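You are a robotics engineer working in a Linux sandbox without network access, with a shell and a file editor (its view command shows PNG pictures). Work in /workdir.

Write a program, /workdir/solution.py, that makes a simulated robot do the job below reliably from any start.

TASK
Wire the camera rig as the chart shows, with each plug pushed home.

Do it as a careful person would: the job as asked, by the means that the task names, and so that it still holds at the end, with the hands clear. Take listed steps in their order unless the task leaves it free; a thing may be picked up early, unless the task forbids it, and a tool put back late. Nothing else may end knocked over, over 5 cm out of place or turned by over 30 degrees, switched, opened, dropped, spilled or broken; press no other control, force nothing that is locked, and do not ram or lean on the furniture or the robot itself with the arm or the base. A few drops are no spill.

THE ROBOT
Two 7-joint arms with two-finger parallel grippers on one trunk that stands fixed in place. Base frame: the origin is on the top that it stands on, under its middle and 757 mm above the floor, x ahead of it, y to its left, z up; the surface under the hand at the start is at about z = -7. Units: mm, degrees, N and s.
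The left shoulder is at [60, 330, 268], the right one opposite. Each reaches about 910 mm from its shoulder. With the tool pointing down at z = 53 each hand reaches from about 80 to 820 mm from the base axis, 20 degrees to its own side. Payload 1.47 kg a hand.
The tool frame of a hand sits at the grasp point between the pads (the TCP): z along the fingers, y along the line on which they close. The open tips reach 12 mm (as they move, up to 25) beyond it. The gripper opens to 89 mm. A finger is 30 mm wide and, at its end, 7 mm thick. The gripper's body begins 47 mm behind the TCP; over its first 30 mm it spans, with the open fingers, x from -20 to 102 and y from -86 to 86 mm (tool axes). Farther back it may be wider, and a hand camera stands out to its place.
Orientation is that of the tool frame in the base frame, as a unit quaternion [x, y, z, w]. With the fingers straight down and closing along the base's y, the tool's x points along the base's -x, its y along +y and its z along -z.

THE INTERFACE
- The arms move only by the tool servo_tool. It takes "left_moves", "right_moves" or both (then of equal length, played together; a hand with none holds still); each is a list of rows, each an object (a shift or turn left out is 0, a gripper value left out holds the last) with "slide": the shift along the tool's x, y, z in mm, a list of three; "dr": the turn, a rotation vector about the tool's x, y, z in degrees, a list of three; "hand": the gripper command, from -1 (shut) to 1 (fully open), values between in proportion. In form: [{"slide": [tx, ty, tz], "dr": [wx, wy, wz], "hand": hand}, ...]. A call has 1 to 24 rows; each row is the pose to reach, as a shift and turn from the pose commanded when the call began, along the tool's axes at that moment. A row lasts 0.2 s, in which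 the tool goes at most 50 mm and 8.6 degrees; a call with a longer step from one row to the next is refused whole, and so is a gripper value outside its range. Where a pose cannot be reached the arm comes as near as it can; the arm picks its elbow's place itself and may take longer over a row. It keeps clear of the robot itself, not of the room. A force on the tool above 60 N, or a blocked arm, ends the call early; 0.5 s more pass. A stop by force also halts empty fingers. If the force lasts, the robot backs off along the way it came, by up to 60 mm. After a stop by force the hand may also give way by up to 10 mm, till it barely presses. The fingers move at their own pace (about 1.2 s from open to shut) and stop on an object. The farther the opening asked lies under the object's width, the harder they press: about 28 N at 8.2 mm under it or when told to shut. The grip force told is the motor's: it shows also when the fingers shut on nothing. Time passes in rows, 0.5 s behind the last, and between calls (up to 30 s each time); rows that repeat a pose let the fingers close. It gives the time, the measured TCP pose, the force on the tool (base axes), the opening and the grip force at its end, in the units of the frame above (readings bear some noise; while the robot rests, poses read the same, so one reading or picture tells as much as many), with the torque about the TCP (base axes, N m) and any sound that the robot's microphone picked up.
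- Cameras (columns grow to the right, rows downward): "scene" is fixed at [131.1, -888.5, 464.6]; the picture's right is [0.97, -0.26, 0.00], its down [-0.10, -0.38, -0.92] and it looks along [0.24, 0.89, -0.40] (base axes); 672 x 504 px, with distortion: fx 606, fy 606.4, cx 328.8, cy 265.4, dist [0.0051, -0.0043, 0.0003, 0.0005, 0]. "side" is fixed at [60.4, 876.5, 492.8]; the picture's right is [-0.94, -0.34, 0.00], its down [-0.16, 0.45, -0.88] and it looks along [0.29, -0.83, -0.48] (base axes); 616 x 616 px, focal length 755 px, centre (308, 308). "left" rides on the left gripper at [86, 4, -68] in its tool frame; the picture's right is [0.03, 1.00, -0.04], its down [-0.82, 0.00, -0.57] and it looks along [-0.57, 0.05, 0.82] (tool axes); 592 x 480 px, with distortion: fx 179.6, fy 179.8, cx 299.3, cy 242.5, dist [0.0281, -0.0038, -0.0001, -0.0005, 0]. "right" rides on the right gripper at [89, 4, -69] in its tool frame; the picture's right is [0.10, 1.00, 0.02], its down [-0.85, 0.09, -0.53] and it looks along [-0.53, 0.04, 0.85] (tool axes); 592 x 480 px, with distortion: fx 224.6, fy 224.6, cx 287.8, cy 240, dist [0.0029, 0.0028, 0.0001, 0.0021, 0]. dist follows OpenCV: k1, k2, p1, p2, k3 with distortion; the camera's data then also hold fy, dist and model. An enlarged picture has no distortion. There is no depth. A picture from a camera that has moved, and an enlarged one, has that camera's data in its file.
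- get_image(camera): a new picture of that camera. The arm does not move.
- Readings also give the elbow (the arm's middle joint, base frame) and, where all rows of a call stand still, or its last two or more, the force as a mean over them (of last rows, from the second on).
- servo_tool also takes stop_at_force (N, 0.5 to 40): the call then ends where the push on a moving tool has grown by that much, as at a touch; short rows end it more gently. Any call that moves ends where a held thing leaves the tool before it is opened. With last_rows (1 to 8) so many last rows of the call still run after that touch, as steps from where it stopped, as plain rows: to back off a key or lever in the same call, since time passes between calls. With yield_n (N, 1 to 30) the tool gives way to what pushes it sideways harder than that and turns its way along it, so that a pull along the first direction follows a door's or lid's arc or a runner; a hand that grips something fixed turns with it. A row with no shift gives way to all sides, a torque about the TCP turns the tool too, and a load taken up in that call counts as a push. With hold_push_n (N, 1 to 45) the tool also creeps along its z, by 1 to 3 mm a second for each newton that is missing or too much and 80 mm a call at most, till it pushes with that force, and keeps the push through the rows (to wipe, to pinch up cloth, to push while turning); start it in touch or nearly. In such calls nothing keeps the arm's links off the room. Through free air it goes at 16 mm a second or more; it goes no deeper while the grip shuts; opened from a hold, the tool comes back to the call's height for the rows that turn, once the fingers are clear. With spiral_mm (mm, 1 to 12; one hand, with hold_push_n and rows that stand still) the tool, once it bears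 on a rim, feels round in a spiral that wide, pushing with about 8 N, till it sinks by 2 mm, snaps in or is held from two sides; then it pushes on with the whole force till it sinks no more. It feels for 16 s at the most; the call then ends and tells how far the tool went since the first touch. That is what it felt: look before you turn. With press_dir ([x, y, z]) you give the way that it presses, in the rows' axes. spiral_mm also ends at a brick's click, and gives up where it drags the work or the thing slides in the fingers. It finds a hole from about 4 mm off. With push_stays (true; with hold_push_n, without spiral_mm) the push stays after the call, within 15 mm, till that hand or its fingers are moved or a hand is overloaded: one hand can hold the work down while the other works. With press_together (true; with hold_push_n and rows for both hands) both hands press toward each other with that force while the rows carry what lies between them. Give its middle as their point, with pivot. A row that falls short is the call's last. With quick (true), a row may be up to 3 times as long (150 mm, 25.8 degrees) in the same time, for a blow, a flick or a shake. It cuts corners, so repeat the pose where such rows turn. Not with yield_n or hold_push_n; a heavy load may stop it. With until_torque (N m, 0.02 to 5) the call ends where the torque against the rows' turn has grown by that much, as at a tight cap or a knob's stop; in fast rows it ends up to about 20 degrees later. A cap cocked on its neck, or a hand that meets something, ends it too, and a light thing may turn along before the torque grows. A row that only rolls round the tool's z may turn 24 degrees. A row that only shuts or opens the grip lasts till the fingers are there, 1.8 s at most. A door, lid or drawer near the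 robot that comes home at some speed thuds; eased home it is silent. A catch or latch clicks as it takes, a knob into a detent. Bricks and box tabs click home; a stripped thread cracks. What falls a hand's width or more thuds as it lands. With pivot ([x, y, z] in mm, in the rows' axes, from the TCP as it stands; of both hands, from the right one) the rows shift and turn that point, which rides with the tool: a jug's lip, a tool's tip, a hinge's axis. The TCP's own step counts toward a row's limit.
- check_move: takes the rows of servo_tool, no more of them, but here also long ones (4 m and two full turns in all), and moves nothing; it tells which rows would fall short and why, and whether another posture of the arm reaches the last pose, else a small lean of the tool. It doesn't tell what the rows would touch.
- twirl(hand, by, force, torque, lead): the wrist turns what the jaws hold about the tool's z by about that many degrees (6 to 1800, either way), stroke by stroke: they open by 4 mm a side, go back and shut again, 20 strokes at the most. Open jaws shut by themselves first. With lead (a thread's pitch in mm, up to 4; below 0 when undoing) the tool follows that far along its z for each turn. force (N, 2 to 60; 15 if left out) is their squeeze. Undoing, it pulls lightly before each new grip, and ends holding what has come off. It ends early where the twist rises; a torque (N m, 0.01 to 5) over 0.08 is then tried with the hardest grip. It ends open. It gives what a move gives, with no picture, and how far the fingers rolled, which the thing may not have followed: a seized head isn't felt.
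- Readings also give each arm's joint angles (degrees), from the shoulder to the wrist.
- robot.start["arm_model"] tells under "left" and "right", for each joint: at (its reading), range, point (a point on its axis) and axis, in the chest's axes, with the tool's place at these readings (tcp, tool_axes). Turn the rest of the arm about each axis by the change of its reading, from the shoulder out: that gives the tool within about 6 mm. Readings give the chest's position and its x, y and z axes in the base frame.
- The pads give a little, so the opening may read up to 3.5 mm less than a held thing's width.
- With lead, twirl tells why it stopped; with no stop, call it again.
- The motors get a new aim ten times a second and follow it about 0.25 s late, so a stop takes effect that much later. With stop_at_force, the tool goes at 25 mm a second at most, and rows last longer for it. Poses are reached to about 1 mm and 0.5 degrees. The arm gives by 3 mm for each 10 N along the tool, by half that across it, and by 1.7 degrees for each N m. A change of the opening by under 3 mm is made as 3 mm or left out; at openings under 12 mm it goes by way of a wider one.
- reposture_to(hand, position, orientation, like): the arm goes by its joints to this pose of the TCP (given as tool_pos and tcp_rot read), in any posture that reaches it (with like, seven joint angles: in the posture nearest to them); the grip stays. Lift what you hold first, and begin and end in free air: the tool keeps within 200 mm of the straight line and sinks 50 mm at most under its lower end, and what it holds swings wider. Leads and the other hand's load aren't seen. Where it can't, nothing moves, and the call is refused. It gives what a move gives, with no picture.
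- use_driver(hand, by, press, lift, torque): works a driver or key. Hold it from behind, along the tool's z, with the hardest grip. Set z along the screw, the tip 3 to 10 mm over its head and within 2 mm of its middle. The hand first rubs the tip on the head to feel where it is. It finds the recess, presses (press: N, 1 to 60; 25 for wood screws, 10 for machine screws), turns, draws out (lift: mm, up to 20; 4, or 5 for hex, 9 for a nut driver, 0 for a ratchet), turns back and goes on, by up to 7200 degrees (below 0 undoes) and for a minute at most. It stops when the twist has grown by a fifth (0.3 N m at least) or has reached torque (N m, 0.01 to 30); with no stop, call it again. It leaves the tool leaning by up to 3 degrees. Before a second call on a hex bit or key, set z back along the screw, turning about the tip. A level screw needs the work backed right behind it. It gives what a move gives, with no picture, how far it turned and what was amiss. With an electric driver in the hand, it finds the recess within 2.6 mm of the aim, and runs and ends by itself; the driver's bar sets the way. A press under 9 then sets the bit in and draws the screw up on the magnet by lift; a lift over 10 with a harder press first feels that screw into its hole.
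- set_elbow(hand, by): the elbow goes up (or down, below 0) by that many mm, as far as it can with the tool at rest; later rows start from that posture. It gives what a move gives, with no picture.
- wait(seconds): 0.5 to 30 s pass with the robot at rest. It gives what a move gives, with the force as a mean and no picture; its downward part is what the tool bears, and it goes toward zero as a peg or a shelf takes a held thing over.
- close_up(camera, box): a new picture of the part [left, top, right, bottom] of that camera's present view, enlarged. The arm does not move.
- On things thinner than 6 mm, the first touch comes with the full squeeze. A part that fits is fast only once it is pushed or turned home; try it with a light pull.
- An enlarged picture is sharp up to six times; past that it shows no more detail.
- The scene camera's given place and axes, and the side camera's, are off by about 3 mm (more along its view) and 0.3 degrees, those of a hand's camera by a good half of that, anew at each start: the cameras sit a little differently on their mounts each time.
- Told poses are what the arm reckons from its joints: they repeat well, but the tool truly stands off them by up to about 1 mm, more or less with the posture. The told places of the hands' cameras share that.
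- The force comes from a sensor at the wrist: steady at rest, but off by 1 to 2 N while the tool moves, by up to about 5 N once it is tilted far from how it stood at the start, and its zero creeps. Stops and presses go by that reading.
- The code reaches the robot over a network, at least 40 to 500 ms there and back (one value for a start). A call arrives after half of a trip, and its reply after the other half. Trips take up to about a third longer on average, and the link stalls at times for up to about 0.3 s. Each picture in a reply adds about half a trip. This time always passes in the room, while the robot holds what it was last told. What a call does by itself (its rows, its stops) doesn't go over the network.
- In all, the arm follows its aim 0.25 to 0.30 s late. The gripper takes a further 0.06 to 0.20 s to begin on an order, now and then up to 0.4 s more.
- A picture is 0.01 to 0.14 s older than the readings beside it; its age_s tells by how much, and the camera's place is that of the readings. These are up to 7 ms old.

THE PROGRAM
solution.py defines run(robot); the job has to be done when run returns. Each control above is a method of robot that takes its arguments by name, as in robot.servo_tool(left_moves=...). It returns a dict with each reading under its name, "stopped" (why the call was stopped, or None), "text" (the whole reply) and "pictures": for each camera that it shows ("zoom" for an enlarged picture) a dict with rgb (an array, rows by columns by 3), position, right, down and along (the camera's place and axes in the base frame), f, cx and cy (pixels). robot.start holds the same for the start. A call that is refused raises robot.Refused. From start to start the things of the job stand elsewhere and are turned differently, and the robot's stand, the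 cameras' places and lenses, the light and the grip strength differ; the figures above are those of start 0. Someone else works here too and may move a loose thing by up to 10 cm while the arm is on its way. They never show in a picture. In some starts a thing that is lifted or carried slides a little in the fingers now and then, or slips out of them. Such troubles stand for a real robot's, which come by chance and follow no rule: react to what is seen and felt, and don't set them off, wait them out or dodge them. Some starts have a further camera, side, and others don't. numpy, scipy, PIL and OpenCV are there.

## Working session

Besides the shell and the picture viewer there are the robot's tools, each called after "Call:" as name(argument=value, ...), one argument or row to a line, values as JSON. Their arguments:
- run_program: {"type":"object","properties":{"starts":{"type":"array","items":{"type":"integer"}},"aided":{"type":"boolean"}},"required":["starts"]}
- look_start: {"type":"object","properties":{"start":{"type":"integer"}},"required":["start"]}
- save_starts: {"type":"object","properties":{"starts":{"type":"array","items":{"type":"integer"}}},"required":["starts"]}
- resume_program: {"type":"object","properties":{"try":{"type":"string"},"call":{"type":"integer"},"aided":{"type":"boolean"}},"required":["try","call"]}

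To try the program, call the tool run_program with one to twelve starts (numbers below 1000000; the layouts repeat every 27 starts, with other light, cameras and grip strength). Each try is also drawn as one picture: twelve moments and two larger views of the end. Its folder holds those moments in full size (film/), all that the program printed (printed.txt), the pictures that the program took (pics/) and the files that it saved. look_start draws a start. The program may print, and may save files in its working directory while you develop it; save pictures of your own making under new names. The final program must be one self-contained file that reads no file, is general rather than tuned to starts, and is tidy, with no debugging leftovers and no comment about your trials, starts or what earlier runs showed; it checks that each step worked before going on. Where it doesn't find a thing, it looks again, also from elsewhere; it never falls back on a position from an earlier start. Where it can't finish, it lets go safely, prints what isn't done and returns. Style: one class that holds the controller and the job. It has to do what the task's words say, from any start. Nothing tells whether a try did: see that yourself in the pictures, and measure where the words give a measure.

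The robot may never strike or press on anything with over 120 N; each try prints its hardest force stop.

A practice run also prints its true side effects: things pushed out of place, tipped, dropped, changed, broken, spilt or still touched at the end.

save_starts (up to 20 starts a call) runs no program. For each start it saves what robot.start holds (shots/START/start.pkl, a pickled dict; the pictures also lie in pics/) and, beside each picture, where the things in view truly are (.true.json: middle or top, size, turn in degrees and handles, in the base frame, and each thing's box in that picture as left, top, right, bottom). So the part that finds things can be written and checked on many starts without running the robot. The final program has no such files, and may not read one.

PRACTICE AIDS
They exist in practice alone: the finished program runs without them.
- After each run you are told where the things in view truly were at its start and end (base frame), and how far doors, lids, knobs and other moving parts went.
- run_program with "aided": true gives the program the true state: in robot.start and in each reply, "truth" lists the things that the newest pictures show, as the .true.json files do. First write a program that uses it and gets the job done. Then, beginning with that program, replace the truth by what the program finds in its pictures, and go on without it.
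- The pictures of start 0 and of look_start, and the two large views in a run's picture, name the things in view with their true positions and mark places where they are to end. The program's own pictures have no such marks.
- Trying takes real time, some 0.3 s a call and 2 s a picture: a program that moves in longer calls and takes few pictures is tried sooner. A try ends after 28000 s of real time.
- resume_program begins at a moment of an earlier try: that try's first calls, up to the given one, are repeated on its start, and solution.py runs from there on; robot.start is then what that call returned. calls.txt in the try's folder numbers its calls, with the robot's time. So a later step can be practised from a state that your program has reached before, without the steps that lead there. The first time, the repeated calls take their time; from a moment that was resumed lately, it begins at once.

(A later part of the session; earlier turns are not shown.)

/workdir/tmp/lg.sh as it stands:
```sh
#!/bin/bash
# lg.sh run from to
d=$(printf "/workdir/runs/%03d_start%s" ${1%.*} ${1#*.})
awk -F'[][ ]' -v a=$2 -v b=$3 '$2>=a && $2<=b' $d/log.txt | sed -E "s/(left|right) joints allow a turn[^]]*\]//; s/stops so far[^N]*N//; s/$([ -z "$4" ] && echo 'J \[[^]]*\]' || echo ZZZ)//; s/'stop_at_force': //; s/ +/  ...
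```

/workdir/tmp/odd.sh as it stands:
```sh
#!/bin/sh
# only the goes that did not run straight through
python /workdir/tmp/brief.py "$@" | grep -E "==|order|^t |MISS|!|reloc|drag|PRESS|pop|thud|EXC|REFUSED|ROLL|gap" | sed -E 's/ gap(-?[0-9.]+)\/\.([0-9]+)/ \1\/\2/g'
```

View /workdir/tmp/a.png

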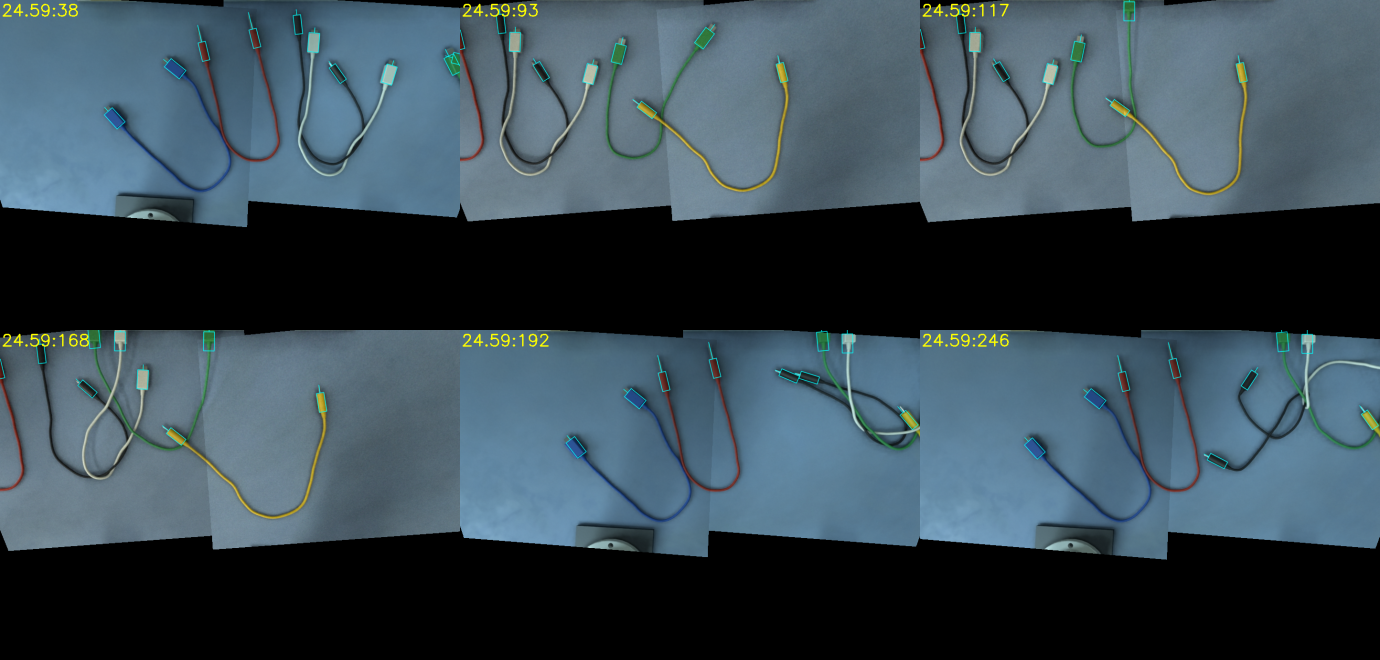

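Call:
run_program(
  starts=[81,87,88,89,90,92,93,94,98,99,100,101],
)

```text
start 81: the program ran to its end; ended at 1062 s after 552 calls; force stops 1, the hardest at 77 N; side effects: none; picture: runs/025_start81/film.png
truly, at the start (base frame, mm): red lead middle [125.0, 148.0, -4.0]; red plug middle [198.0, 219.0, -1.0], turned -83.0 degrees; red plug middle [258.0, 219.0, -1.0], turned -51.0 degrees; blue lead middle [233.0, 322.0, -4.0]; blue plug middle [257.0, 425.0, -1.0], turned -45.0 degrees; blue plug middle [336.0, 420.0, -1.0], turned -27.0 degrees; black lead middle [190.0, -7.0, -4.0]; black plug middle [287.0, 84.0, -1.0], turned -40.0 degrees; black plug middle [288.0, 34.0, -1.0], turned -41.0 degrees; green lead middle [190.0, -143.0, -3.0]; green plug middle [276.0, -210.0, -1.0], turned -86.0 degrees; green plug middle [340.0, -85.0, -1.0], turned -78.0 degrees; white lead middle [240.0, -98.0, -4.0]; white plug middle [368.0, -113.0, -1.0], turned -77.0 degrees; white plug middle [348.0, -27.0, -1.0], turned -77.0 degrees; yellow lead middle [265.0, -340.0, -4.0]
truly, at the end (base frame, mm): red lead middle [299.0, 280.0, 11.0]; red plug middle [394.0, 429.0, 26.0], turned -85.0 degrees; red plug middle [416.0, 145.0, 26.0], turned -86.0 degrees; blue lead middle [292.0, 211.0, 8.0]; blue plug middle [391.0, 333.0, 25.0], turned -85.0 degrees; blue plug middle [410.0, 103.0, 25.0], turned -87.0 degrees; black lead middle [291.0, 146.0, 6.0]; black plug middle [399.0, 239.0, 25.0], turned -84.0 degrees; black plug middle [413.0, 61.0, 25.0], turned -85.0 degrees; green lead middle [309.0, -81.0, 7.0]; green plug middle [432.0, -159.0, 25.0], turned -86.0 degrees; green plug middle [418.0, 19.0, 26.0], turned -84.0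 degrees; white lead middle [321.0, -145.0, 8.0]; white plug middle [438.0, -254.0, 26.0], turned -86.0 degrees; white plug middle [420.0, -23.0, 25.0], turned -84.0 degrees; yellow lead middle [337.0, -213.0, 10.0]
All twelve plugs are home.

start 87: the program ran to its end; ended at 1527 s after 723 calls; force stops 0; side effects: none; picture: runs/025_start87/film.png
truly, at the start (base frame, mm): red lead middle [207.0, 88.0, -5.0]; red plug middle [351.0, 93.0, -1.0], turned -102.0 degrees; red plug middle [323.0, 57.0, -1.0], turned -85.0 degrees; blue lead middle [176.0, 206.0, -5.0]; blue plug middle [286.0, 285.0, -1.0], turned -73.0 degrees; blue plug middle [279.0, 234.0, -1.0], turned -44.0 degrees; black lead middle [256.0, -94.0, -5.0]; black plug middle [373.0, -72.0, -1.0], turned -95.0 degrees; black plug middle [378.0, -91.0, -1.0], turned -75.0 degrees; green lead middle [303.0, -322.0, -5.0]; green plug middle [430.0, -325.0, -1.0], turned -116.0 degrees; green plug middle [398.0, -243.0, -1.0], turned -56.0 degrees; white lead middle [305.0, -176.0, -5.0]; white plug middle [432.0, -204.0, -1.0], turned -83.0 degrees; white plug middle [421.0, -117.0, -1.0], turned -83.0 degrees; yellow lead middle [361.0, -515.0, -5.0]
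truly, at the end (base frame, mm): red lead middle [324.0, 145.0, 9.0]; red plug middle [394.0, 310.0, 26.0], turned -75.0 degrees; red plug middle [463.0, 37.0, 26.0], turned -76.0 degrees; blue lead middle [332.0, 107.0, 8.0]; blue plug middle [407.0, 215.0, 25.0], turned -77.0 degrees; blue plug middle [464.0, -7.0, 26.0], turned -76.0 degrees; black lead middle [363.0, -9.0, 30.0]; black plug middle [431.0, 122.0, 27.0], turned -72.0 degrees; black plug middle [475.0, -50.0, 26.0], turned -75.0 degrees; green lead middle [413.0, -232.0, 6.0]; green plug middle [532.0, -264.0, 26.0], turned -75.0 degrees; green plug middle [488.0, -92.0, 26.0], turned -73.0 degrees; white lead middle [422.0, -265.0, 9.0]; white plug middle [554.0, -356.0, 26.0], turned -77.0 degrees; white plug middle [497.0, -134.0, 26.0], turned -76.0 degrees; yellow lead middle [446.0, -334.0, 11.0]
All twelve plugs are home.

start 88: the program ran to its end; ended at 811 s after 405 calls; force stops 0; side effects: none; picture: runs/025_start88/film.png
truly, at the start (base frame, mm): red lead middle [223.0, 85.0, -3.0]; red plug middle [342.0, 150.0, 1.0], turned -87.0 degrees; red plug middle [349.0, 101.0, 1.0], turned -62.0 degrees; blue lead middle [236.0, 258.0, -3.0]; blue plug middle [348.0, 278.0, 1.0], turned -103.0 degrees; blue plug middle [361.0, 196.0, 1.0], turned -104.0 degrees; black lead middle [333.0, -9.0, -2.0]; black plug middle [418.0, 89.0, 1.0], turned -53.0 degrees; black plug middle [476.0, -38.0, 1.0], turned -78.0 degrees; green lead middle [235.0, -141.0, -2.0]; green plug middle [367.0, -127.0, 1.0], turned -57.0 degrees; green plug middle [327.0, -63.0, 1.0], turned -82.0 degrees; white lead middle [331.0, -40.0, -3.0]; white plug middle [466.0, -63.0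, 1.0], turned -75.0 degrees; white plug middle [425.0, 29.0, 1.0], turned -110.0 degrees; yellow lead middle [383.0, -419.0, -3.0]
truly, at the end (base frame, mm): red lead middle [337.0, 261.0, 12.0]; red plug middle [416.0, 427.0, 27.0], turned -80.0 degrees; red plug middle [465.0, 146.0, 27.0], turned -80.0 degrees; blue lead middle [342.0, 215.0, 9.0]; blue plug middle [422.0, 331.0, 27.0], turned -80.0 degrees; blue plug middle [463.0, 102.0, 27.0], turned -77.0 degrees; black lead middle [340.0, 140.0, 10.0]; black plug middle [439.0, 238.0, 27.0], turned -79.0 degrees; black plug middle [470.0, 61.0, 27.0], turned -80.0 degrees; green lead middle [414.0, -76.0, 21.0]; green plug middle [509.0, -156.0, 27.0], turned -81.0 degrees; green plug middle [479.0, 20.0, 28.0], turned -78.0 degrees; white lead middle [401.0, -158.0, 9.0]; white plug middle [525.0, -249.0, 27.0], turned -82.0 degrees; white plug middle [485.0, -21.0, 27.0], turned -79.0 degrees; yellow lead middle [421.0, -219.0, 12.0]
All twelve plugs are home.

start 89: the program ran to its end; ended at 939 s after 468 calls; force stops 0; side effects: none; picture: runs/025_start89/film.png
truly, at the start (base frame, mm): red lead middle [285.0, 42.0, -4.0]; red plug middle [430.0, 108.0, 0.0], turned -57.0 degrees; red plug middle [365.0, 45.0, 0.0], turned -32.0 degrees; blue lead middle [328.0, 301.0, -4.0]; blue plug middle [466.0, 232.0, 0.0], turned -138.0 degrees; blue plug middle [357.0, 205.0, 0.0], turned -125.0 degrees; black lead middle [338.0, -47.0, -4.0]; black plug middle [446.0, 23.0, 0.0], turned -69.0 degrees; black plug middle [462.0, -48.0, 0.0], turned -86.0 degrees; green lead middle [213.0, -223.0, -2.0]; green plug middle [328.0, -295.0, 0.0], turned -93.0 degrees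; green plug middle [340.0, -175.0, 0.0], turned -106.0 degrees; white lead middle [257.0, -159.0, -4.0]; white plug middle [365.0, -214.0, 0.0], turned -89.0 degrees; white plug middle [381.0, -102.0, 0.0], turned -54.0 degrees; yellow lead middle [243.0, -330.0, -4.0]
truly, at the end (base frame, mm): red lead middle [409.0, 132.0, 9.0]; red plug middle [538.0, 249.0, 26.0], turned -100.0 degrees; red plug middle [488.0, -31.0, 26.0], turned -100.0 degrees; blue lead middle [385.0, 57.0, 9.0]; blue plug middle [512.0, 158.0, 27.0], turned -100.0 degrees; blue plug middle [471.0, -71.0, 27.0], turned -100.0 degrees; black lead middle [365.0, -10.0, 9.0]; black plug middle [495.0, 64.0, 26.0], turned -99.0 degrees; black plug middle [463.0, -112.0, 27.0], turned -99.0 degrees; green lead middle [330.0, -240.0, 6.0]; green plug middle [427.0, -330.0, 26.0], turned -100.0 degrees; green plug middle [458.0, -155.0, 27.0], turned -98.0 degrees; white lead middle [327.0, -276.0, 8.0]; white plug middle [408.0, -422.0, 26.0], turned -104.0 degrees; white plug middle [449.0, -195.0, 27.0], turned -100.0 degrees; yellow lead middle [321.0, -361.0, 12.0]
All twelve plugs are home.

start 90: the program ran to its end; ended at 1217 s after 508 calls; force stops 0; side effects: none; picture: runs/025_start90/film.png
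truly, at the start (base frame, mm): red lead middle [305.0, 376.0, 3.0]; red plug middle [427.0, 344.0, 5.0], turned -124.0 degrees; red plug middle [413.0, 287.0, 5.0], turned -123.0 degrees; blue lead middle [270.0, 411.0, 1.0]; blue plug middle [348.0, 513.0, 4.0], turned -58.0 degrees; blue plug middle [395.0, 439.0, 4.0], turned -58.0 degrees; black lead middle [314.0, 154.0, 1.0]; black plug middle [432.0, 204.0, 5.0], turned -87.0 degrees; black plug middle [437.0, 116.0, 5.0], turned -87.0 degrees; green lead middle [213.0, -21.0, 1.0]; green plug middle [328.0, -30.0, 4.0], turned -84.0 degrees; green plug middle [340.0, 4.0, 4.0], turned -87.0 degrees; white lead middle [306.0, 143.0, 2.0]; white plug middle [392.0, 36.0, 4.0], turned -129.0 degrees; white plug middle [443.0, 174.0, 4.0], turned -99.0 degrees; yellow lead middle [256.0, -302.0, 1.0]
truly, at the end (base frame, mm): red lead middle [371.0, 338.0, 14.0]; red plug middle [477.0, 480.0, 31.0], turned -90.0 degrees; red plug middle [476.0, 194.0, 30.0], turned -91.0 degrees; blue lead middle [359.0, 269.0, 15.0]; blue plug middle [467.0, 385.0, 31.0], turned -90.0 degrees; blue plug middle [466.0, 153.0, 31.0], turned -91.0 degrees; black lead middle [351.0, 203.0, 12.0]; black plug middle [467.0, 290.0, 30.0], turned -90.0 degrees; black plug middle [464.0, 111.0, 30.0], turned -91.0 degrees; green lead middle [350.0, -21.0, 12.0]; green plug middle [466.0, -109.0, 30.0], turned -91.0 degrees; green plug middle [466.0, 69.0, 30.0], turned -90.0 degrees; white lead middle [357.0, -90.0, 15.0]; white plug middle [463.0, -204.0, 31.0], turned -93.0 degrees; white plug middle [465.0, 28.0, 30.0], turned -90.0 degrees; yellow lead middle [367.0, -154.0, 14.0]
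All twelve plugs are home.

start 92: the program ran to its end; ended at 938 s after 434 calls; force stops 0; side effects: none; picture: runs/025_start92/film.png
truly, at the start (base frame, mm): red lead middle [315.0, 355.0, 1.0]; red plug middle [440.0, 349.0, 4.0], turned -115.0 degrees; red plug middle [442.0, 301.0, 4.0], turned -95.0 degrees; blue lead middle [364.0, 451.0, 0.0]; blue plug middle [447.0, 541.0, 4.0], turned -56.0 degrees; blue plug middle [503.0, 447.0, 4.0], turned -84.0 degrees; black lead middle [315.0, 203.0, 0.0]; black plug middle [421.0, 247.0, 4.0], turned -102.0 degrees; black plug middle [447.0, 142.0, 4.0], turned -99.0 degrees; green lead middle [202.0, -88.0, 1.0]; green plug middle [319.0, -122.0, 4.0], turned -76.0 degrees; green plug middle [320.0, -68.0, 4.0], turned -119.0 degrees; white lead middle [326.0, 20.0, 0.0]; white plug middle [439.0, -28.0, 4.0], turned -81.0 degrees; white plug middle [442.0, 96.0, 4.0], turned -41.0 degrees; yellow lead middle [210.0, -191.0, 0.0]
truly, at the end (base frame, mm): red lead middle [438.0, 332.0, 15.0]; red plug middle [564.0, 463.0, 31.0], turned -98.0 degrees; red plug middle [523.0, 181.0, 31.0], turned -98.0 degrees; blue lead middle [426.0, 289.0, 15.0]; blue plug middle [540.0, 370.0, 31.0], turned -98.0 degrees; blue plug middle [508.0, 141.0, 30.0], turned -99.0 degrees; black lead middle [401.0, 204.0, 11.0]; black plug middle [527.0, 276.0, 30.0], turned -97.0 degrees; black plug middle [502.0, 99.0, 30.0], turned -99.0 degrees; green lead middle [370.0, -16.0, 12.0]; green plug middle [473.0, -120.0, 30.0], turned -100.0 degrees; green plug middle [498.0, 57.0, 31.0], turned -98.0 degrees; white lead middle [374.0, -72.0, 15.0]; white plug middle [458.0, -214.0,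 31.0], turned -98.0 degrees; white plug middle [490.0, 15.0, 31.0], turned -97.0 degrees; yellow lead middle [368.0, -155.0, 15.0]
All twelve plugs are home.

start 93: the program ran to its end; ended at 899 s after 459 calls; force stops 0; side effects: none; picture: runs/025_start93/film.png
truly, at the start (base frame, mm): red lead middle [225.0, 300.0, -4.0]; red plug middle [327.0, 398.0, -1.0], turned -64.0 degrees; red plug middle [369.0, 286.0, -1.0], turned -81.0 degrees; blue lead middle [288.0, 406.0, -5.0]; blue plug middle [409.0, 424.0, -1.0], turned -95.0 degrees; blue plug middle [402.0, 336.0, -1.0], turned -95.0 degrees; black lead middle [263.0, 170.0, -5.0]; black plug middle [368.0, 185.0, -1.0], turned -119.0 degrees; black plug middle [383.0, 79.0, -1.0], turned -112.0 degrees; green lead middle [260.0, -112.0, -5.0]; green plug middle [358.0, -206.0, -1.0], turned -120.0 degrees; green plug middle [378.0, -133.0, -1.0], turned -118.0 degrees; white lead middle [272.0, -3.0, -5.0]; white plug middle [373.0, -50.0, -1.0], turned -89.0 degrees; white plug middle [406.0, -3.0, -1.0], turned -99.0 degrees; yellow lead middle [160.0, -200.0, -5.0]
truly, at the end (base frame, mm): red lead middle [361.0, 341.0, 12.0]; red plug middle [472.0, 484.0, 25.0], turned -92.0 degrees; red plug middle [460.0, 199.0, 25.0], turned -92.0 degrees; blue lead middle [352.0, 293.0, 9.0]; blue plug middle [458.0, 390.0, 25.0], turned -92.0 degrees; blue plug middle [448.0, 158.0, 25.0], turned -93.0 degrees; black lead middle [336.0, 212.0, 7.0]; black plug middle [454.0, 295.0, 25.0], turned -92.0 degrees; black plug middle [446.0, 116.0, 25.0], turned -93.0 degrees; green lead middle [326.0, -11.0, 7.0]; green plug middle [439.0, -104.0, 25.0], turned -93.0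 degrees; green plug middle [446.0, 74.0, 25.0], turned -91.0 degrees; white lead middle [330.0, -77.0, 8.0]; white plug middle [433.0, -199.0, 25.0], turned -93.0 degrees; white plug middle [442.0, 32.0, 25.0], turned -91.0 degrees; yellow lead middle [339.0, -149.0, 9.0]
All twelve plugs are home.

start 94: the program ran to its end; ended at 837 s after 413 calls; force stops 0; side effects: none; picture: runs/025_start94/film.png
truly, at the start (base frame, mm): red lead middle [192.0, 204.0, -7.0]; red plug middle [324.0, 268.0, -3.0], turned -84.0 degrees; red plug middle [313.0, 191.0, -3.0], turned -66.0 degrees; blue lead middle [188.0, 237.0, -6.0]; blue plug middle [254.0, 330.0, -3.0], turned -58.0 degrees; blue plug middle [336.0, 247.0, -3.0], turned -76.0 degrees; black lead middle [158.0, 37.0, -7.0]; black plug middle [250.0, 76.0, -3.0], turned -114.0 degrees; black plug middle [286.0, 56.0, -3.0], turned -56.0 degrees; green lead middle [204.0, -190.0, -6.0]; green plug middle [338.0, -120.0, -3.0], turned -50.0 degrees; green plug middle [203.0, -64.0, -2.0], turned -38.0 degrees; white lead middle [211.0, -65.0, -7.0]; white plug middle [338.0, -86.0, -3.0], turned -79.0 degrees; white plug middle [322.0, 1.0, -3.0], turned -79.0 degrees; yellow lead middle [334.0, -252.0, -7.0]
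truly, at the end (base frame, mm): red lead middle [273.0, 254.0, 8.0]; red plug middle [362.0, 409.0, 24.0], turned -83.0 degrees; red plug middle [394.0, 126.0, 23.0], turned -84.0 degrees; blue lead middle [268.0, 186.0, 5.0]; blue plug middle [362.0, 312.0, 23.0], turned -79.0 degrees; blue plug middle [389.0, 83.0, 23.0], turned -85.0 degrees; black lead middle [270.0, 115.0, 6.0]; black plug middle [374.0, 219.0, 23.0], turned -84.0 degrees; black plug middle [394.0, 41.0, 23.0], turned -83.0 degrees; green lead middle [297.0, -109.0, 4.0]; green plug middle [420.0, -178.0, 23.0], turned -84.0 degrees; green plug middle [400.0, -1.0, 23.0], turned -82.0 degrees; white lead middle [308.0, -168.0, 6.0]; white plug middle [429.0, -273.0, 23.0], turned -84.0 degrees; white plug middle [402.0, -42.0, 22.0], turned -83.0 degrees; yellow lead middle [327.0, -237.0, 6.0]
All twelve plugs are home.

start 98: the program ran to its end; ended at 1122 s after 540 calls; force stops 0; side effects: none; picture: runs/025_start98/film.png
truly, at the start (base frame, mm): red lead middle [256.0, 215.0, -6.0]; red plug middle [392.0, 237.0, -2.0], turned -109.0 degrees; red plug middle [377.0, 151.0, -2.0], turned -102.0 degrees; blue lead middle [280.0, 340.0, -6.0]; blue plug middle [395.0, 382.0, -2.0], turned -63.0 degrees; blue plug middle [402.0, 308.0, -2.0], turned -90.0 degrees; black lead middle [319.0, -38.0, -5.0]; black plug middle [395.0, 78.0, -2.0], turned -55.0 degrees; black plug middle [451.0, -36.0, -2.0], turned -51.0 degrees; green lead middle [327.0, -166.0, -6.0]; green plug middle [417.0, -269.0, -2.0], turned -135.0 degrees; green plug middle [420.0, -219.0, -2.0], turned -149.0 degrees; white lead middle [302.0, -49.0, -5.0]; white plug middle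 [424.0, -131.0, -2.0], turned -119.0 degrees; white plug middle [410.0, -34.0, -2.0], turned -106.0 degrees; yellow lead middle [257.0, -431.0, -6.0]
truly, at the end (base frame, mm): red lead middle [386.0, 231.0, 9.0]; red plug middle [500.0, 371.0, 24.0], turned -93.0 degrees; red plug middle [485.0, 88.0, 24.0], turned -93.0 degrees; blue lead middle [383.0, 195.0, 9.0]; blue plug middle [484.0, 275.0, 24.0], turned -89.0 degrees; blue plug middle [473.0, 45.0, 24.0], turned -93.0 degrees; black lead middle [360.0, 98.0, 4.0]; black plug middle [479.0, 181.0, 24.0], turned -92.0 degrees; black plug middle [471.0, 3.0, 23.0], turned -93.0 degrees; green lead middle [352.0, -141.0, 6.0]; green plug middle [461.0, -218.0, 24.0], turned -93.0 degrees; green plug middle [470.0, -40.0, 24.0], turned -92.0 degrees; white lead middle [355.0, -177.0, 8.0]; white plug middle [454.0, -312.0, 24.0], turned -94.0 degrees; white plug middle [466.0, -81.0, 23.0], turned -94.0 degrees; yellow lead middle [359.0, -259.0, 10.0]
All twelve plugs are home.

start 99: the program ran to its end; ended at 733 s after 368 calls; force stops 0; side effects: none; picture: runs/025_start99/film.png
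truly, at the start (base frame, mm): red lead middle [189.0, 122.0, 1.0]; red plug middle [321.0, 183.0, 5.0], turned -76.0 degrees; red plug middle [311.0, 100.0, 5.0], turned -62.0 degrees; blue lead middle [222.0, 375.0, 1.0]; blue plug middle [344.0, 422.0, 5.0], turned -110.0 degrees; blue plug middle [306.0, 236.0, 5.0], turned -145.0 degrees; black lead middle [256.0, 109.0, 2.0]; black plug middle [402.0, 136.0, 5.0], turned -97.0 degrees; black plug middle [340.0, 25.0, 5.0], turned -120.0 degrees; green lead middle [213.0, -218.0, 2.0]; green plug middle [351.0, -171.0, 5.0], turned -49.0 degrees; green plug middle [240.0, -88.0, 5.0], turned -49.0 degrees; white lead middle [308.0, -192.0, 1.0]; white plug middle [436.0, -204.0, 5.0], turned -76.0 degrees; white plug middle [414.0, -119.0, 5.0], turned -76.0 degrees; yellow lead middle [223.0, -353.0, 1.0]
truly, at the end (base frame, mm): red lead middle [317.0, 198.0, 13.0]; red plug middle [403.0, 350.0, 31.0], turned -83.0 degrees; red plug middle [441.0, 68.0, 31.0], turned -83.0 degrees; blue lead middle [313.0, 125.0, 16.0]; blue plug middle [406.0, 254.0, 32.0], turned -82.0 degrees; blue plug middle [435.0, 25.0, 31.0], turned -83.0 degrees; black lead middle [316.0, 52.0, 13.0]; black plug middle [419.0, 159.0, 31.0], turned -81.0 degrees; black plug middle [441.0, -17.0, 31.0], turned -85.0 degrees; green lead middle [346.0, -171.0, 13.0]; green plug middle [472.0, -236.0, 31.0], turned -83.0 degrees; green plug middle [449.0, -59.0, 31.0], turned -82.0 degrees; white lead middle [359.0, -228.0, 15.0]; white plug middle [481.0, -331.0, 32.0], turned -83.0 degrees; white plug middle [451.0, -102.0, 31.0], turned -82.0 degrees; yellow lead middle [379.0, -297.0, 15.0]
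All twelve plugs are home.

start 100: the program ran to its end; ended at 1087 s after 510 calls; force stops 0; side effects: none; picture: runs/025_start100/film.png
truly, at the start (base frame, mm): red lead middle [389.0, 369.0, -2.0]; red plug middle [526.0, 369.0, 1.0], turned -109.0 degrees; red plug middle [500.0, 285.0, 1.0], turned -109.0 degrees; blue lead middle [328.0, 448.0, -2.0]; blue plug middle [443.0, 508.0, 1.0], turned -84.0 degrees; blue plug middle [454.0, 416.0, 1.0], turned -80.0 degrees; black lead middle [334.0, 156.0, -3.0]; black plug middle [462.0, 147.0, 1.0], turned -113.0 degrees; black plug middle [427.0, 66.0, 1.0], turned -113.0 degrees; green lead middle [275.0, 16.0, -2.0]; green plug middle [327.0, -103.0, 1.0], turned -138.0 degrees; green plug middle [392.0, -44.0, 1.0], turned -135.0 degrees; white lead middle [291.0, 104.0, -1.0]; white plug middle [392.0, 32.0, 1.0], turned -103.0 degrees; white plug middle [422.0, 110.0, 1.0], turned -103.0 degrees; yellow lead middle [183.0, -195.0, -3.0]
truly, at the end (base frame, mm): red lead middle [473.0, 361.0, 11.0]; red plug middle [610.0, 488.0, 27.0], turned -104.0 degrees; red plug middle [537.0, 213.0, 27.0], turned -105.0 degrees; blue lead middle [449.0, 325.0, 13.0]; blue plug middle [576.0, 399.0, 29.0], turned -105.0 degrees; blue plug middle [516.0, 176.0, 28.0], turned -108.0 degrees; black lead middle [421.0, 223.0, 10.0]; black plug middle [551.0, 307.0, 27.0], turned -102.0 degrees; black plug middle [506.0, 134.0, 27.0], turned -104.0 degrees; green lead middle [365.0, 45.0, 7.0]; green plug middle [450.0, -78.0, 27.0], turned -107.0 degrees; green plug middle [496.0, 93.0, 28.0], turned -104.0 degrees; white lead middle [352.0, -34.0, 10.0]; white plug middle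 [424.0, -171.0, 27.0], turned -106.0 degrees; white plug middle [484.0, 53.0, 27.0], turned -105.0 degrees; yellow lead middle [343.0, -100.0, 13.0]
All twelve plugs are home.

start 101: the program ran to its end; ended at 824 s after 395 calls; force stops 0; side effects: none; picture: runs/025_start101/film.png
truly, at the start (base frame, mm): red lead middle [278.0, 268.0, -2.0]; red plug middle [412.0, 299.0, 2.0], turned -96.0 degrees; red plug middle [403.0, 212.0, 2.0], turned -96.0 degrees; blue lead middle [244.0, 319.0, -1.0]; blue plug middle [337.0, 352.0, 2.0], turned -138.0 degrees; blue plug middle [375.0, 246.0, 2.0], turned -102.0 degrees; black lead middle [210.0, 20.0, -1.0]; black plug middle [337.0, 103.0, 2.0], turned -72.0 degrees; black plug middle [312.0, -9.0, 3.0], turned -64.0 degrees; green lead middle [295.0, -118.0, -2.0]; green plug middle [421.0, -159.0, 2.0], turned -97.0 degrees; green plug middle [410.0, -109.0, 2.0], turned -103.0 degrees; white lead middle [280.0, 10.0, -2.0]; white plug middle [386.0, -7.0, 2.0], turned -68.0 degrees; white plug middle [406.0, 76.0, 2.0], turned -80.0 degrees; yellow lead middle [269.0, -406.0, -2.0]
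truly, at the end (base frame, mm): red lead middle [367.0, 299.0, 12.0]; red plug middle [469.0, 446.0, 28.0], turned -89.0 degrees; red plug middle [476.0, 160.0, 28.0], turned -89.0 degrees; blue lead middle [358.0, 227.0, 10.0]; blue plug middle [462.0, 351.0, 28.0], turned -89.0 degrees; blue plug middle [467.0, 118.0, 28.0], turned -89.0 degrees; black lead middle [351.0, 166.0, 10.0]; black plug middle [464.0, 256.0, 28.0], turned -89.0 degrees; black plug middle [468.0, 77.0, 27.0], turned -89.0 degrees; green lead middle [361.0, -75.0, 11.0]; green plug middle [475.0, -144.0, 28.0], turned -89.0 degrees; green plug middle [471.0, 35.0, 28.0], turned -88.0 degrees; white lead middle [366.0, -115.0, 12.0]; white plug middle [475.0, -239.0, 28.0], turned -90.0 degrees; white plug middle [470.0, -7.0, 28.0], turned -89.0 degrees; yellow lead middle [377.0, -192.0, 14.0]
All twelve plugs are home.
```

```bash
cd /workdir && grep -n -E 'above|over 60|60 N|backed' runs/025_start81/log.txt | cut -c1-330; tmp/odd.sh runs/025_start{81,87,90,98,100} | sed -E 's/( -?[0-9.]+\/[0-9]+){10,}//' | cut -c1-170 | head -70
```

```text
== runs/025_start81
< choose_order [black, green, blue, white, red, yellow]
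176 blu(254,380,79) 1.26>CAMERA A c.82 L8@0 L-corner-reloc
192 blu(319,333,50) 1.30>CAMERA A c.84 L H(-1,1,-3).90 P(13,1,-4) snap !reach
244 whi(408,-7,42) 1.34>USB 2 R-cord-reloc
292 red(189,215,7) 1.34>STOP BUT c.72 R-reloc
345 red(272,209,-37) 1.25>STOP !check !check L68@-0 !grip MISS
368 red(271,208,-40) 1.26>STOP !check c.62 MISS
382 red(271,209,-40) 1.25>STOP !check !check !check L142@0 !grip MISS
411 red(272,208,-44) 1.26>STOP !check R-cord-out-drag
434 red(236,317,-68) 1.33>STOP !reach c.61 L3@0 R H(-1,1,-2).00 snap
498 yel(367,-360,-58) 1.28>LOAD CEL c.83 R H(-1,1,-1).95 P(6,1,1) snap
t 1062 ])} real 1404 cpu 21
== runs/025_start87
< choose_order [green, blue, red, black, white, yellow]
142 red(342,96,-12) 1.33>STOP BUT c.64 L pop !carry !insert 1.5/51 -0.0/62 9.1/11 1.3/48
174 PRESS  [{name=USB 1 colour=blue pl
334 whi(436,-100,53) 1.15>USB 2 L166@0 !grip MISS
350 whi(444,-86,58) 1.32>USB 2 L146@0 L-cord-drag
419 whi(441,-88,57) 1.35>USB 2 L166@0 Rb-cord-drag
436 whi(439,-88,56) 1.34>USB 2 L174@0 Rb-cord-drag
453 whi(438,-88,56) 1.34>USB 2 L179@0 Rb-cord-drag
470 whi(437,-88,56) 1.34>USB 2 L172@0 !grip MISS
486 whi(436,-88,56) 1.35>USB 2 L8@0 Rb-cord-drag
533 yel(451,-486,-36) 1.22>LOAD CEL c.83 R H(-0,1,-1).91 P(7,2,2) snap
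601 blu(389,170,40) 0.78>USB 1 c.27(z3,p-1,r64) MISS
629 blu(399,244,144) 0.00>USB 1 L-cord-drag
670 whi(368,-182,86) 1.26>USB 2 c.74 L263@40 Rb H(-2,2,-4).88 P(2,1,-1) snap
t 1527 ])} real 1879 cpu 35
== runs/025_start90
< choose_order [black, green, yellow, white, red, blue]
195 whi(396,35,-38) 1.20>CAMERA B L-cord-out-reloc
211 whi(378,145,55) 1.21>USB 2 c.79(z3,p-9,r-9) L103@15 L H(-5,-0,-4).84 P(2,1,1) !FORCE !push H(-6,0,-4).82 !insert
361 red(406,296,-42) 1.26>STOP L2@0 Lb-cord-out-reloc
411 blu(396,444,28) 1.11>USB 1 c.73 MISS
418 blu(396,444,28) 1.11>USB 1 L-cord-out-drag
456 blu(316,440,77) 1.24>CAMERA A c.88 L3@0 L H(-0,1,-3).85 P(1,0,0) snap
t 1217 ])} real 1457 cpu 22
== runs/025_start98
< choose_order [white, black, green, blue, red, yellow]
115 bla(454,-120,-26) 1.20>DC IN R-cord-drag
153 gre(460,-248,-68) 1.24>LAN R-cord-drag
194 gre(440,-271,-34) 1.30>NETWORK R-cord-reloc -5.1/13
314 red(399,252,6) 1.18>STOP BUT c.55 MISS
321 red(399,252,6) 1.18>STOP BUT L138@0 L-cord-out-reloc pop 0.7/74 0.7/48 0.9/64 -0.2/62 -0.5/76 7.4/13 0.0/60 1.7/61 0.8/81
355 PRESS  [{name=USB 1 colour=blue pl
417 yel(368,-390,-62) 1.28>LOAD CEL c.82 R H(-1,1,1).88 P(7,-1,-1) snap
467 blu(440,70,-23) 1.30>USB 1 L82@0 R-cord-reloc
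484 blu(396,36,-42) 1.31>USB 1 c.80 L46@-0 L-out H(-2,1,-4).92 P(2,-1,0) snap
t 1122 ])} real 1562 cpu 24
== runs/025_start100
< choose_order [red, black, green, white, blue, yellow]
169 gre(391,-44,-44) 1.29>LAN c.76 L !slip !carry !insert
211 gre(401,-53,-55) 1.16>LAN c.75 L22@0 L-out !carry !insert !carry !carry
242 gre(404,-44,-64) 1.06>LAN R-cord-reloc
287 whi(457,148,29) 1.20>CAMERA B c.75 MISS
299 whi(460,148,29) 1.14>CAMERA B L10@-0 L-cord-out-drag
338 whi(316,66,-22) 1.21>CAMERA B L2@0 L-cord-out-reloc
459 yel(289,-221,-69) 1.31>LOAD CEL c.80 R H(-0,1,-1).95 snap
t 1087 ])} real 1476 cpu 23
```

```bash
cd /workdir && grep -n 'stops so far' runs/025_start81/log.txt | head -2 | cut -c1-400; tmp/lg.sh 25.81 292 440 j | grep -v free_place | cut -c1-200 | awk 'NR<=95'
```

```text
[292 597] < search [{colour=red pose=[189.3 215.4 -0.2 7.1 0. 0. ] score=1.34} {colour=red pose=[252.8 213.5 -0.2 40.7 0. 0. ] score=1.21}]
[292 597] > plug_in [{colour=red pose=[189.3 215.4 -0.2 7.1 0. 0. ] score=1.34} {name=STOP BUTTON colour=red place=[400.7 429.7 26.6] filled=False}]
[293 602] . l 12 [281.2 588.7 280.7] F [0.0 0.3 0.1] w 28.1 0.1 J [19 -49 -49 131 -35 86 -136]
[294 604] . l 0 [281.7 588.4 280.8] F [0.1 0.1 0.5] w 28.1 0.0 J [29 -58 -52 130 -42 93 -128]
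[295 609] . r 22 [184.7 213.9 141.5] F [0.1 0.2 0.0] w 28.1 0.0 J [41 28 42 102 -22 58 -96]
[296 610] . r 1 [179.9 213.8 143.9] F [0.1 -0.2 -0.2] w 28.1 0.0 J [41 28 42 103 -22 58 -95]
[298 612] . r 3 [189.5 133.4 143.2] F [-0.3 0.0 0.2] w 28.1 0.0 J [29 12 48 122 -11 50 -104]
[299 612] fit close_look [-1.9 0. -0.1 -0.1 1.6 -0.5] 0.72 true None
[299 612] < close_look {colour=red pose=[189.3 215.6 -0.2 6.6 0. 0. ]}
[299 612] landing 0 [0. 0. 0.] 9.0
[301 613] . r 1 [189.3 133.8 143.1] F [-0.3 0.1 0.0] w 21.3 0.0 J [29 12 47 122 -11 51 -104]
[302 616] . r 7 [179.8 215.1 42.0] F [-0.1 0.0 0.4] w 21.3 0.0 J [45 38 37 106 -30 47 -89]
[303 618] . r 9 {4.0} [180.7 215.2 19.6] F [0.2 0.1 0.6] w 21.3 0.1 J [46 40 36 106 -32 45 -88]
[304 619] . r 1 [180.6 215.3 19.7] F [-0.1 0.5 0.4] w 12.5 26.3 J [46 40 36 106 -32 45 -88]
[304 619] < grip True
[304 619] < fetch {hand=right grip=[180.3 214.6 19.6 6.6 0. 0. ] part=body direct=False roll=0.00 back_out=0 behind=0 drag=False cost=3.58 slide=0.00 middle=[ 8.6 -0. -19.9]}
[304 619] > lay_down [right [330.9 274.2 19.6 3.7 0. 0. ] [180.6 215.3 19.7 6.9 -0. -0.1]]
[305 630] . r 15 {10.0} [330.8 273.5 31.0] F [0.0 0.3 0.6] w 12.5 26.3 J [45 56 32 74 -31 59 -102]
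[305 630] < carry True
[306 632] . r 4 {10.0} [330.8 273.4 21.6] F [0.1 -0.2 0.0] w 12.5 26.1 J [45 57 32 74 -31 58 -102]
[307 633] . r 1 [330.7 273.3 21.6] F [-0.1 0.2 0.2] w 38.0 0.1 J [45 57 32 74 -31 58 -102]
[308 642] . r 18 {np.float64(6.0)} [330.9 273.6 224.3] F [0.3 0.1 0.1] w 38.0 0.0 J [47 46 36 58 -25 83 -107]
[309 647] . r 22 [285.5 -552.8 279.8] F [0.0 0.4 -0.1] w 38.0 0.0 J [-14 -35 -24 137 -14 77 -153]
[310 648] . r 1 [279.9 -590.2 279.3] F [0.4 0.2 -0.3] w 38.0 0.1 J [-14 -31 -29 133 -15 75 -156]
[311 652] . l 12 [303.7 150.5 373.5] F [0.4 0.5 0.5] w 28.1 0.0 J [62 -30 -22 118 -4 96 -132]
[313 652] < search [{colour=red pose=[340.1 273.2 -0.2 1.4 0. 0. ] score=1.33} {colour=red pose=[256.2 212.1 -0.2 31. 0. 0. ] score=1.22}]
[313 652] > plug_in [{colour=red pose=[340.1 273.2 -0.2 1.4 0. 0. ] score=1.33} {name=STOP BUTTON colour=red place=[400.7 429.7 26.6] filled=False}]
[314 654] . l 7 [331.4 272.8 143.9] F [0.3 -0.7 0.8] w 28.1 0.0 J [50 -40 -38 160 -28 58 -144]
[316 656] . l 3 [333.3 192.5 144.4] F [0.2 0.4 0.3] w 28.1 0.0 J [60 -30 -33 155 -20 53 -136]
[317 656] fit close_look [-2.4 -0. 1.3 0.5 -1.8 -0.1] 0.67 true None
[317 656] < close_look {colour=red pose=[338.9 272.9 -0.2 1.9 0. 0. ]}
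[317 656] landing 0 [0. 0. 0.] 9.0
[319 658] . l 1 [332.8 192.1 144.2] F [0.5 0.7 0.1] w 21.3 0.0 J [60 -30 -33 156 -20 53 -136]
[320 660] . l 7 [330.4 273.4 41.0] F [0.1 0.1 0.6] w 21.3 0.2 J [55 -19 -51 167 -31 29 -145]
[321 663] . l 9 {4.0} [330.0 272.3 20.2] F [0.3 0.1 0.6] w 21.3 0.1 J [60 -11 -55 167 -26 21 -148]
[322 664] . l 1 [330.0 272.4 20.1] F [0.2 0.4 0.5] w 12.5 26.0 J [60 -11 -55 167 -26 21 -148]
[322 664] < grip True
[322 664] < fetch {hand=left grip=[329.9 272.6 19.6 1.9 0. 0. ] part=body direct=True roll=0.00 back_out=0 behind=0 drag=False cost=0.40 slide=0.00 middle=[ 8.8 0. -20.3]}
[323 674] . l 13 {10.0} [292.0 421.7 47.3] F [0.1 0.4 -0.1] w 12.5 26.2 J [28 -35 -63 170 -52 41 -162]
[323 674] < carry True
[324 674] fit look_in_hand [-1.1 -0.3 1.4 0.2 -3.7 0. ] 0.96 true None
[324 674] < look_in_hand {tip=[ 52.6 -0.2 -21.7] pitch=-3.66}
[325 677] . l 6 {10.0} [342.4 425.0 48.8] F [-0.1 0.1 -0.2] w 12.5 25.1 J [44 -25 -71 161 -44 36 -163]
[326 680] . l 12 {4.0} [353.0 426.4 48.2] F [0.5 0.1 0.3] w 12.5 25.2 J [49 -23 -74 159 -40 35 -165]
[327 681] . l 1 [356.1 426.6 47.7] F [-0.1 0.2 -0.1] w 12.5 25.6 J [50 -22 -75 159 -40 34 -165]
[328 682] . l 1 [357.8 426.9 47.5] F [-0.1 -0.5 -1.4] w 12.5 26.4 J [50 -22 -75 158 -40 34 -165]
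[329 682] . l 1 [359.5 426.8 47.3] F [-6.4 0.9 2.6] w 12.5 25.7 J [51 -22 -76 158 -40 34 -165]
[330 683] . l 1 [361.7 427.4 47.1] F [-7.2 0.0 0.4] w 12.5 25.5 J [52 -21 -77 158 -39 34 -166]
[331 684] . l 1 [364.8 427.3 46.9] F [-6.1 -1.6 -0.4] w 12.5 26.1 J [55 -22 -79 157 -41 34 -164]
[332 685] . l 1 [366.4 427.4 46.8] F [-9.5 -0.3 0.3] w 12.5 25.7 J [55 -22 -80 157 -41 34 -164]
[333 686] . l 1 [367.5 427.4 46.7] F [-16.2 -1.0 4.0] w 12.5 25.8 J [57 -23 -81 156 -41 35 -163]
[334 687] . l 1 [368.0 427.5 46.6] F [-19.0 -0.2 2.4] w 12.5 25.8 J [57 -22 -81 156 -41 35 -164]
[335 688] . l 1 [371.0 427.4 46.0] F [-14.7 -0.3 -2.5] w 12.5 25.7 J [58 -22 -82 156 -41 35 -163]
[336 688] . l 1 [374.7 428.1 46.1] F [-15.0 0.4 -1.9] w 12.5 25.8 J [60 -23 -84 155 -43 35 -162]
[337 689] . l 1 [377.1 428.4 45.9] F [-19.8 -1.4 4.3] w 12.5 26.0 J [61 -23 -85 155 -42 35 -163] heard: snap
[338 690] . l 1 [376.9 428.4 45.7] F [-8.7 -2.3 -0.9] w 12.5 25.8 J [61 -23 -85 155 -43 34 -162]
[339 691] . l 1 [377.0 428.1 45.7] F [-2.9 -0.3 -4.9] w 12.5 25.7 J [61 -23 -85 155 -43 34 -162]
[340 692] . l 1 [377.0 428.1 45.7] F [-5.7 -1.1 3.1] w 12.5 25.6 J [61 -23 -85 155 -43 34 -162]
[340 692] < push True
[340 692] < insert True
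[341 693] . l 1 [377.0 428.1 45.6] F [0.0 0.9 0.5] w 22.1 0.0 J [61 -23 -85 155 -43 34 -162]
[342 701] . l 16 {np.float64(6.0)} [378.5 428.3 223.8] F [-0.1 0.5 0.2] w 22.1 0.0 J [42 -44 -49 141 -33 73 -163]
[343 704] . l 9 [302.7 149.5 372.7] F [0.8 0.4 0.1] w 22.1 0.1 J [56 -29 -17 118 -2 96 -134]
[345 704] < search [{colour=red pose=[271.9 209. -0.2 -36.9 0. 0. ] score=1.25}]
[345 704] > plug_in [{colour=red pose=[271.9 209. -0.2 -36.9 0. 0. ] score=1.25} {name=STOP colour=red place=[423.7 145.3 26.5] filled=False}]
[346 707] . l 12 [280.0 590.9 279.8] F [0.4 0.0 0.7] w 22.1 0.0 J [24 -53 -51 130 -38 89 -132]
[347 708] . l 0 [280.0 591.1 280.3] F [0.3 0.1 0.4] w 22.1 0.2 J [38 -68 -53 129 -49 102 -121]
[348 714] . r 22 [221.6 221.9 148.0] F [0.5 0.4 0.2] w 38.0 0.0 J [30 36 54 97 -32 64 -39]
[349 715] . r 1 [213.6 258.7 143.7] F [0.1 0.3 0.9] w 38.0 0.0 J [38 43 51 86 -35 68 -39]
[350 715] landing 0 [0. 0. 0.] 9.0
[351 715] check right hand would fall short: row 1 2 3 (row 1: the arm would meet the robot's body; short by 5.0 mm and 0.0 degrees; no clear posture reaches the last pose from here; it does with the 
[352 716] . r 1 [208.2 266.7 143.6] F [0.1 0.2 0.3] w 38.0 0.0 J [40 43 50 85 -34 68 -32]
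[353 716] landing 0 [0. 0. 0.] 9.0
[354 716] check right hand would fall short: row 2 3 (row 2: the arm would meet the robot's body; short by 9.0 mm and 0.0 degrees; no clear posture reaches the last pose from here; it does with the to
[355 717] . r 1 [221.7 251.4 143.3] F [0.3 0.3 0.4] w 38.0 0.1 J [37 42 51 88 -34 67 -40]
[356 717] landing 68 [-0. -1.2 0. ] 6.5
[358 719] . r 1 [221.6 251.4 143.7] F [0.3 0.6 0.6] w 14.0 0.0 J [37 42 51 88 -34 67 -40]
[359 720] . r 5 [221.0 251.4 40.3] F [0.3 0.8 0.1] w 14.0 0.1 J [39 50 46 92 -42 56 -35]
[360 723] . r 9 {4.0} [220.7 251.4 22.5] F [0.5 1.0 2.0] w 14.0 0.6 J [40 52 45 92 -43 54 -35] stopped in row 9 FORCE
[361 724] . r 2 [220.9 250.2 62.8] F [0.5 0.3 0.4] w 14.0 0.1 J [38 48 47 92 -40 58 -36]
[362 725] . r 1 [220.7 250.6 63.3] F [0.5 0.1 0.2] w 20.0 0.1 J [38 48 47 92 -40 58 -36]
[363 732] . r 14 {np.float64(6.0)} [220.7 251.3 223.9] F [0.4 0.1 0.6] w 20.0 0.1 J [37 37 53 81 -30 77 -42]
[363 732] < grip False
[363 732] < fetch None
[364 738] . r 22 [280.4 -552.4 278.9] F [0.3 0.5 0.1] w 20.0 0.1 J [-14 -36 -25 138 -15 77 -151]
[365 739] . r 1 [279.5 -590.6 279.3] F [0.0 0.5 0.2] w 20.0 0.1 J [-13 -31 -30 133 -15 75 -155]
[366 743] . l 12 [303.8 149.6 373.3] F [0.5 0.4 0.2] w 22.1 0.1 J [78 -33 -31 117 -9 97 -125]
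[368 743] < search [{colour=red pose=[271.4 208.2 -0.2 -40.1 0. 0. ] score=1.26}]
[368 743] > plug_in [{colour=red pose=[271.4 208.2 -0.2 -40.1 0. 0. ] score=1.26} {name=STOP colour=red place=[423.7 145.3 26.5] filled=False}]
[369 747] . l 12 [279.7 589.1 279.5] F [0.1 0.0 0.4] w 22.1 0.0 J [38 -68 -53 129 -49 102 -121]
[370 753] . r 22 [213.8 229.6 150.5] F [-0.1 0.4 0.4] w 20.0 0.0 J [32 37 54 95 -33 65 -33]
[371 754] . r 1 [208.5 269.0 144.5] F [0.0 0.0 -0.1] w 20.0 0.1 J [41 44 50 84 -35 69 -32]
[372 754] landing 0 [0. 0. 0.] 9.0
[373 754] check right hand would fall short: row 2 3 (row 2: the arm would meet the robot's body; short by 9.0 mm and 0.0 degrees; no clear posture reaches the last pose from here; it does with the to
[374 760] . r 22 [275.7 -553.8 273.7] F [0.3 0.1 0.3] w 20.0 0.1 J [-14 -37 -25 139 -15 76 -151]
```

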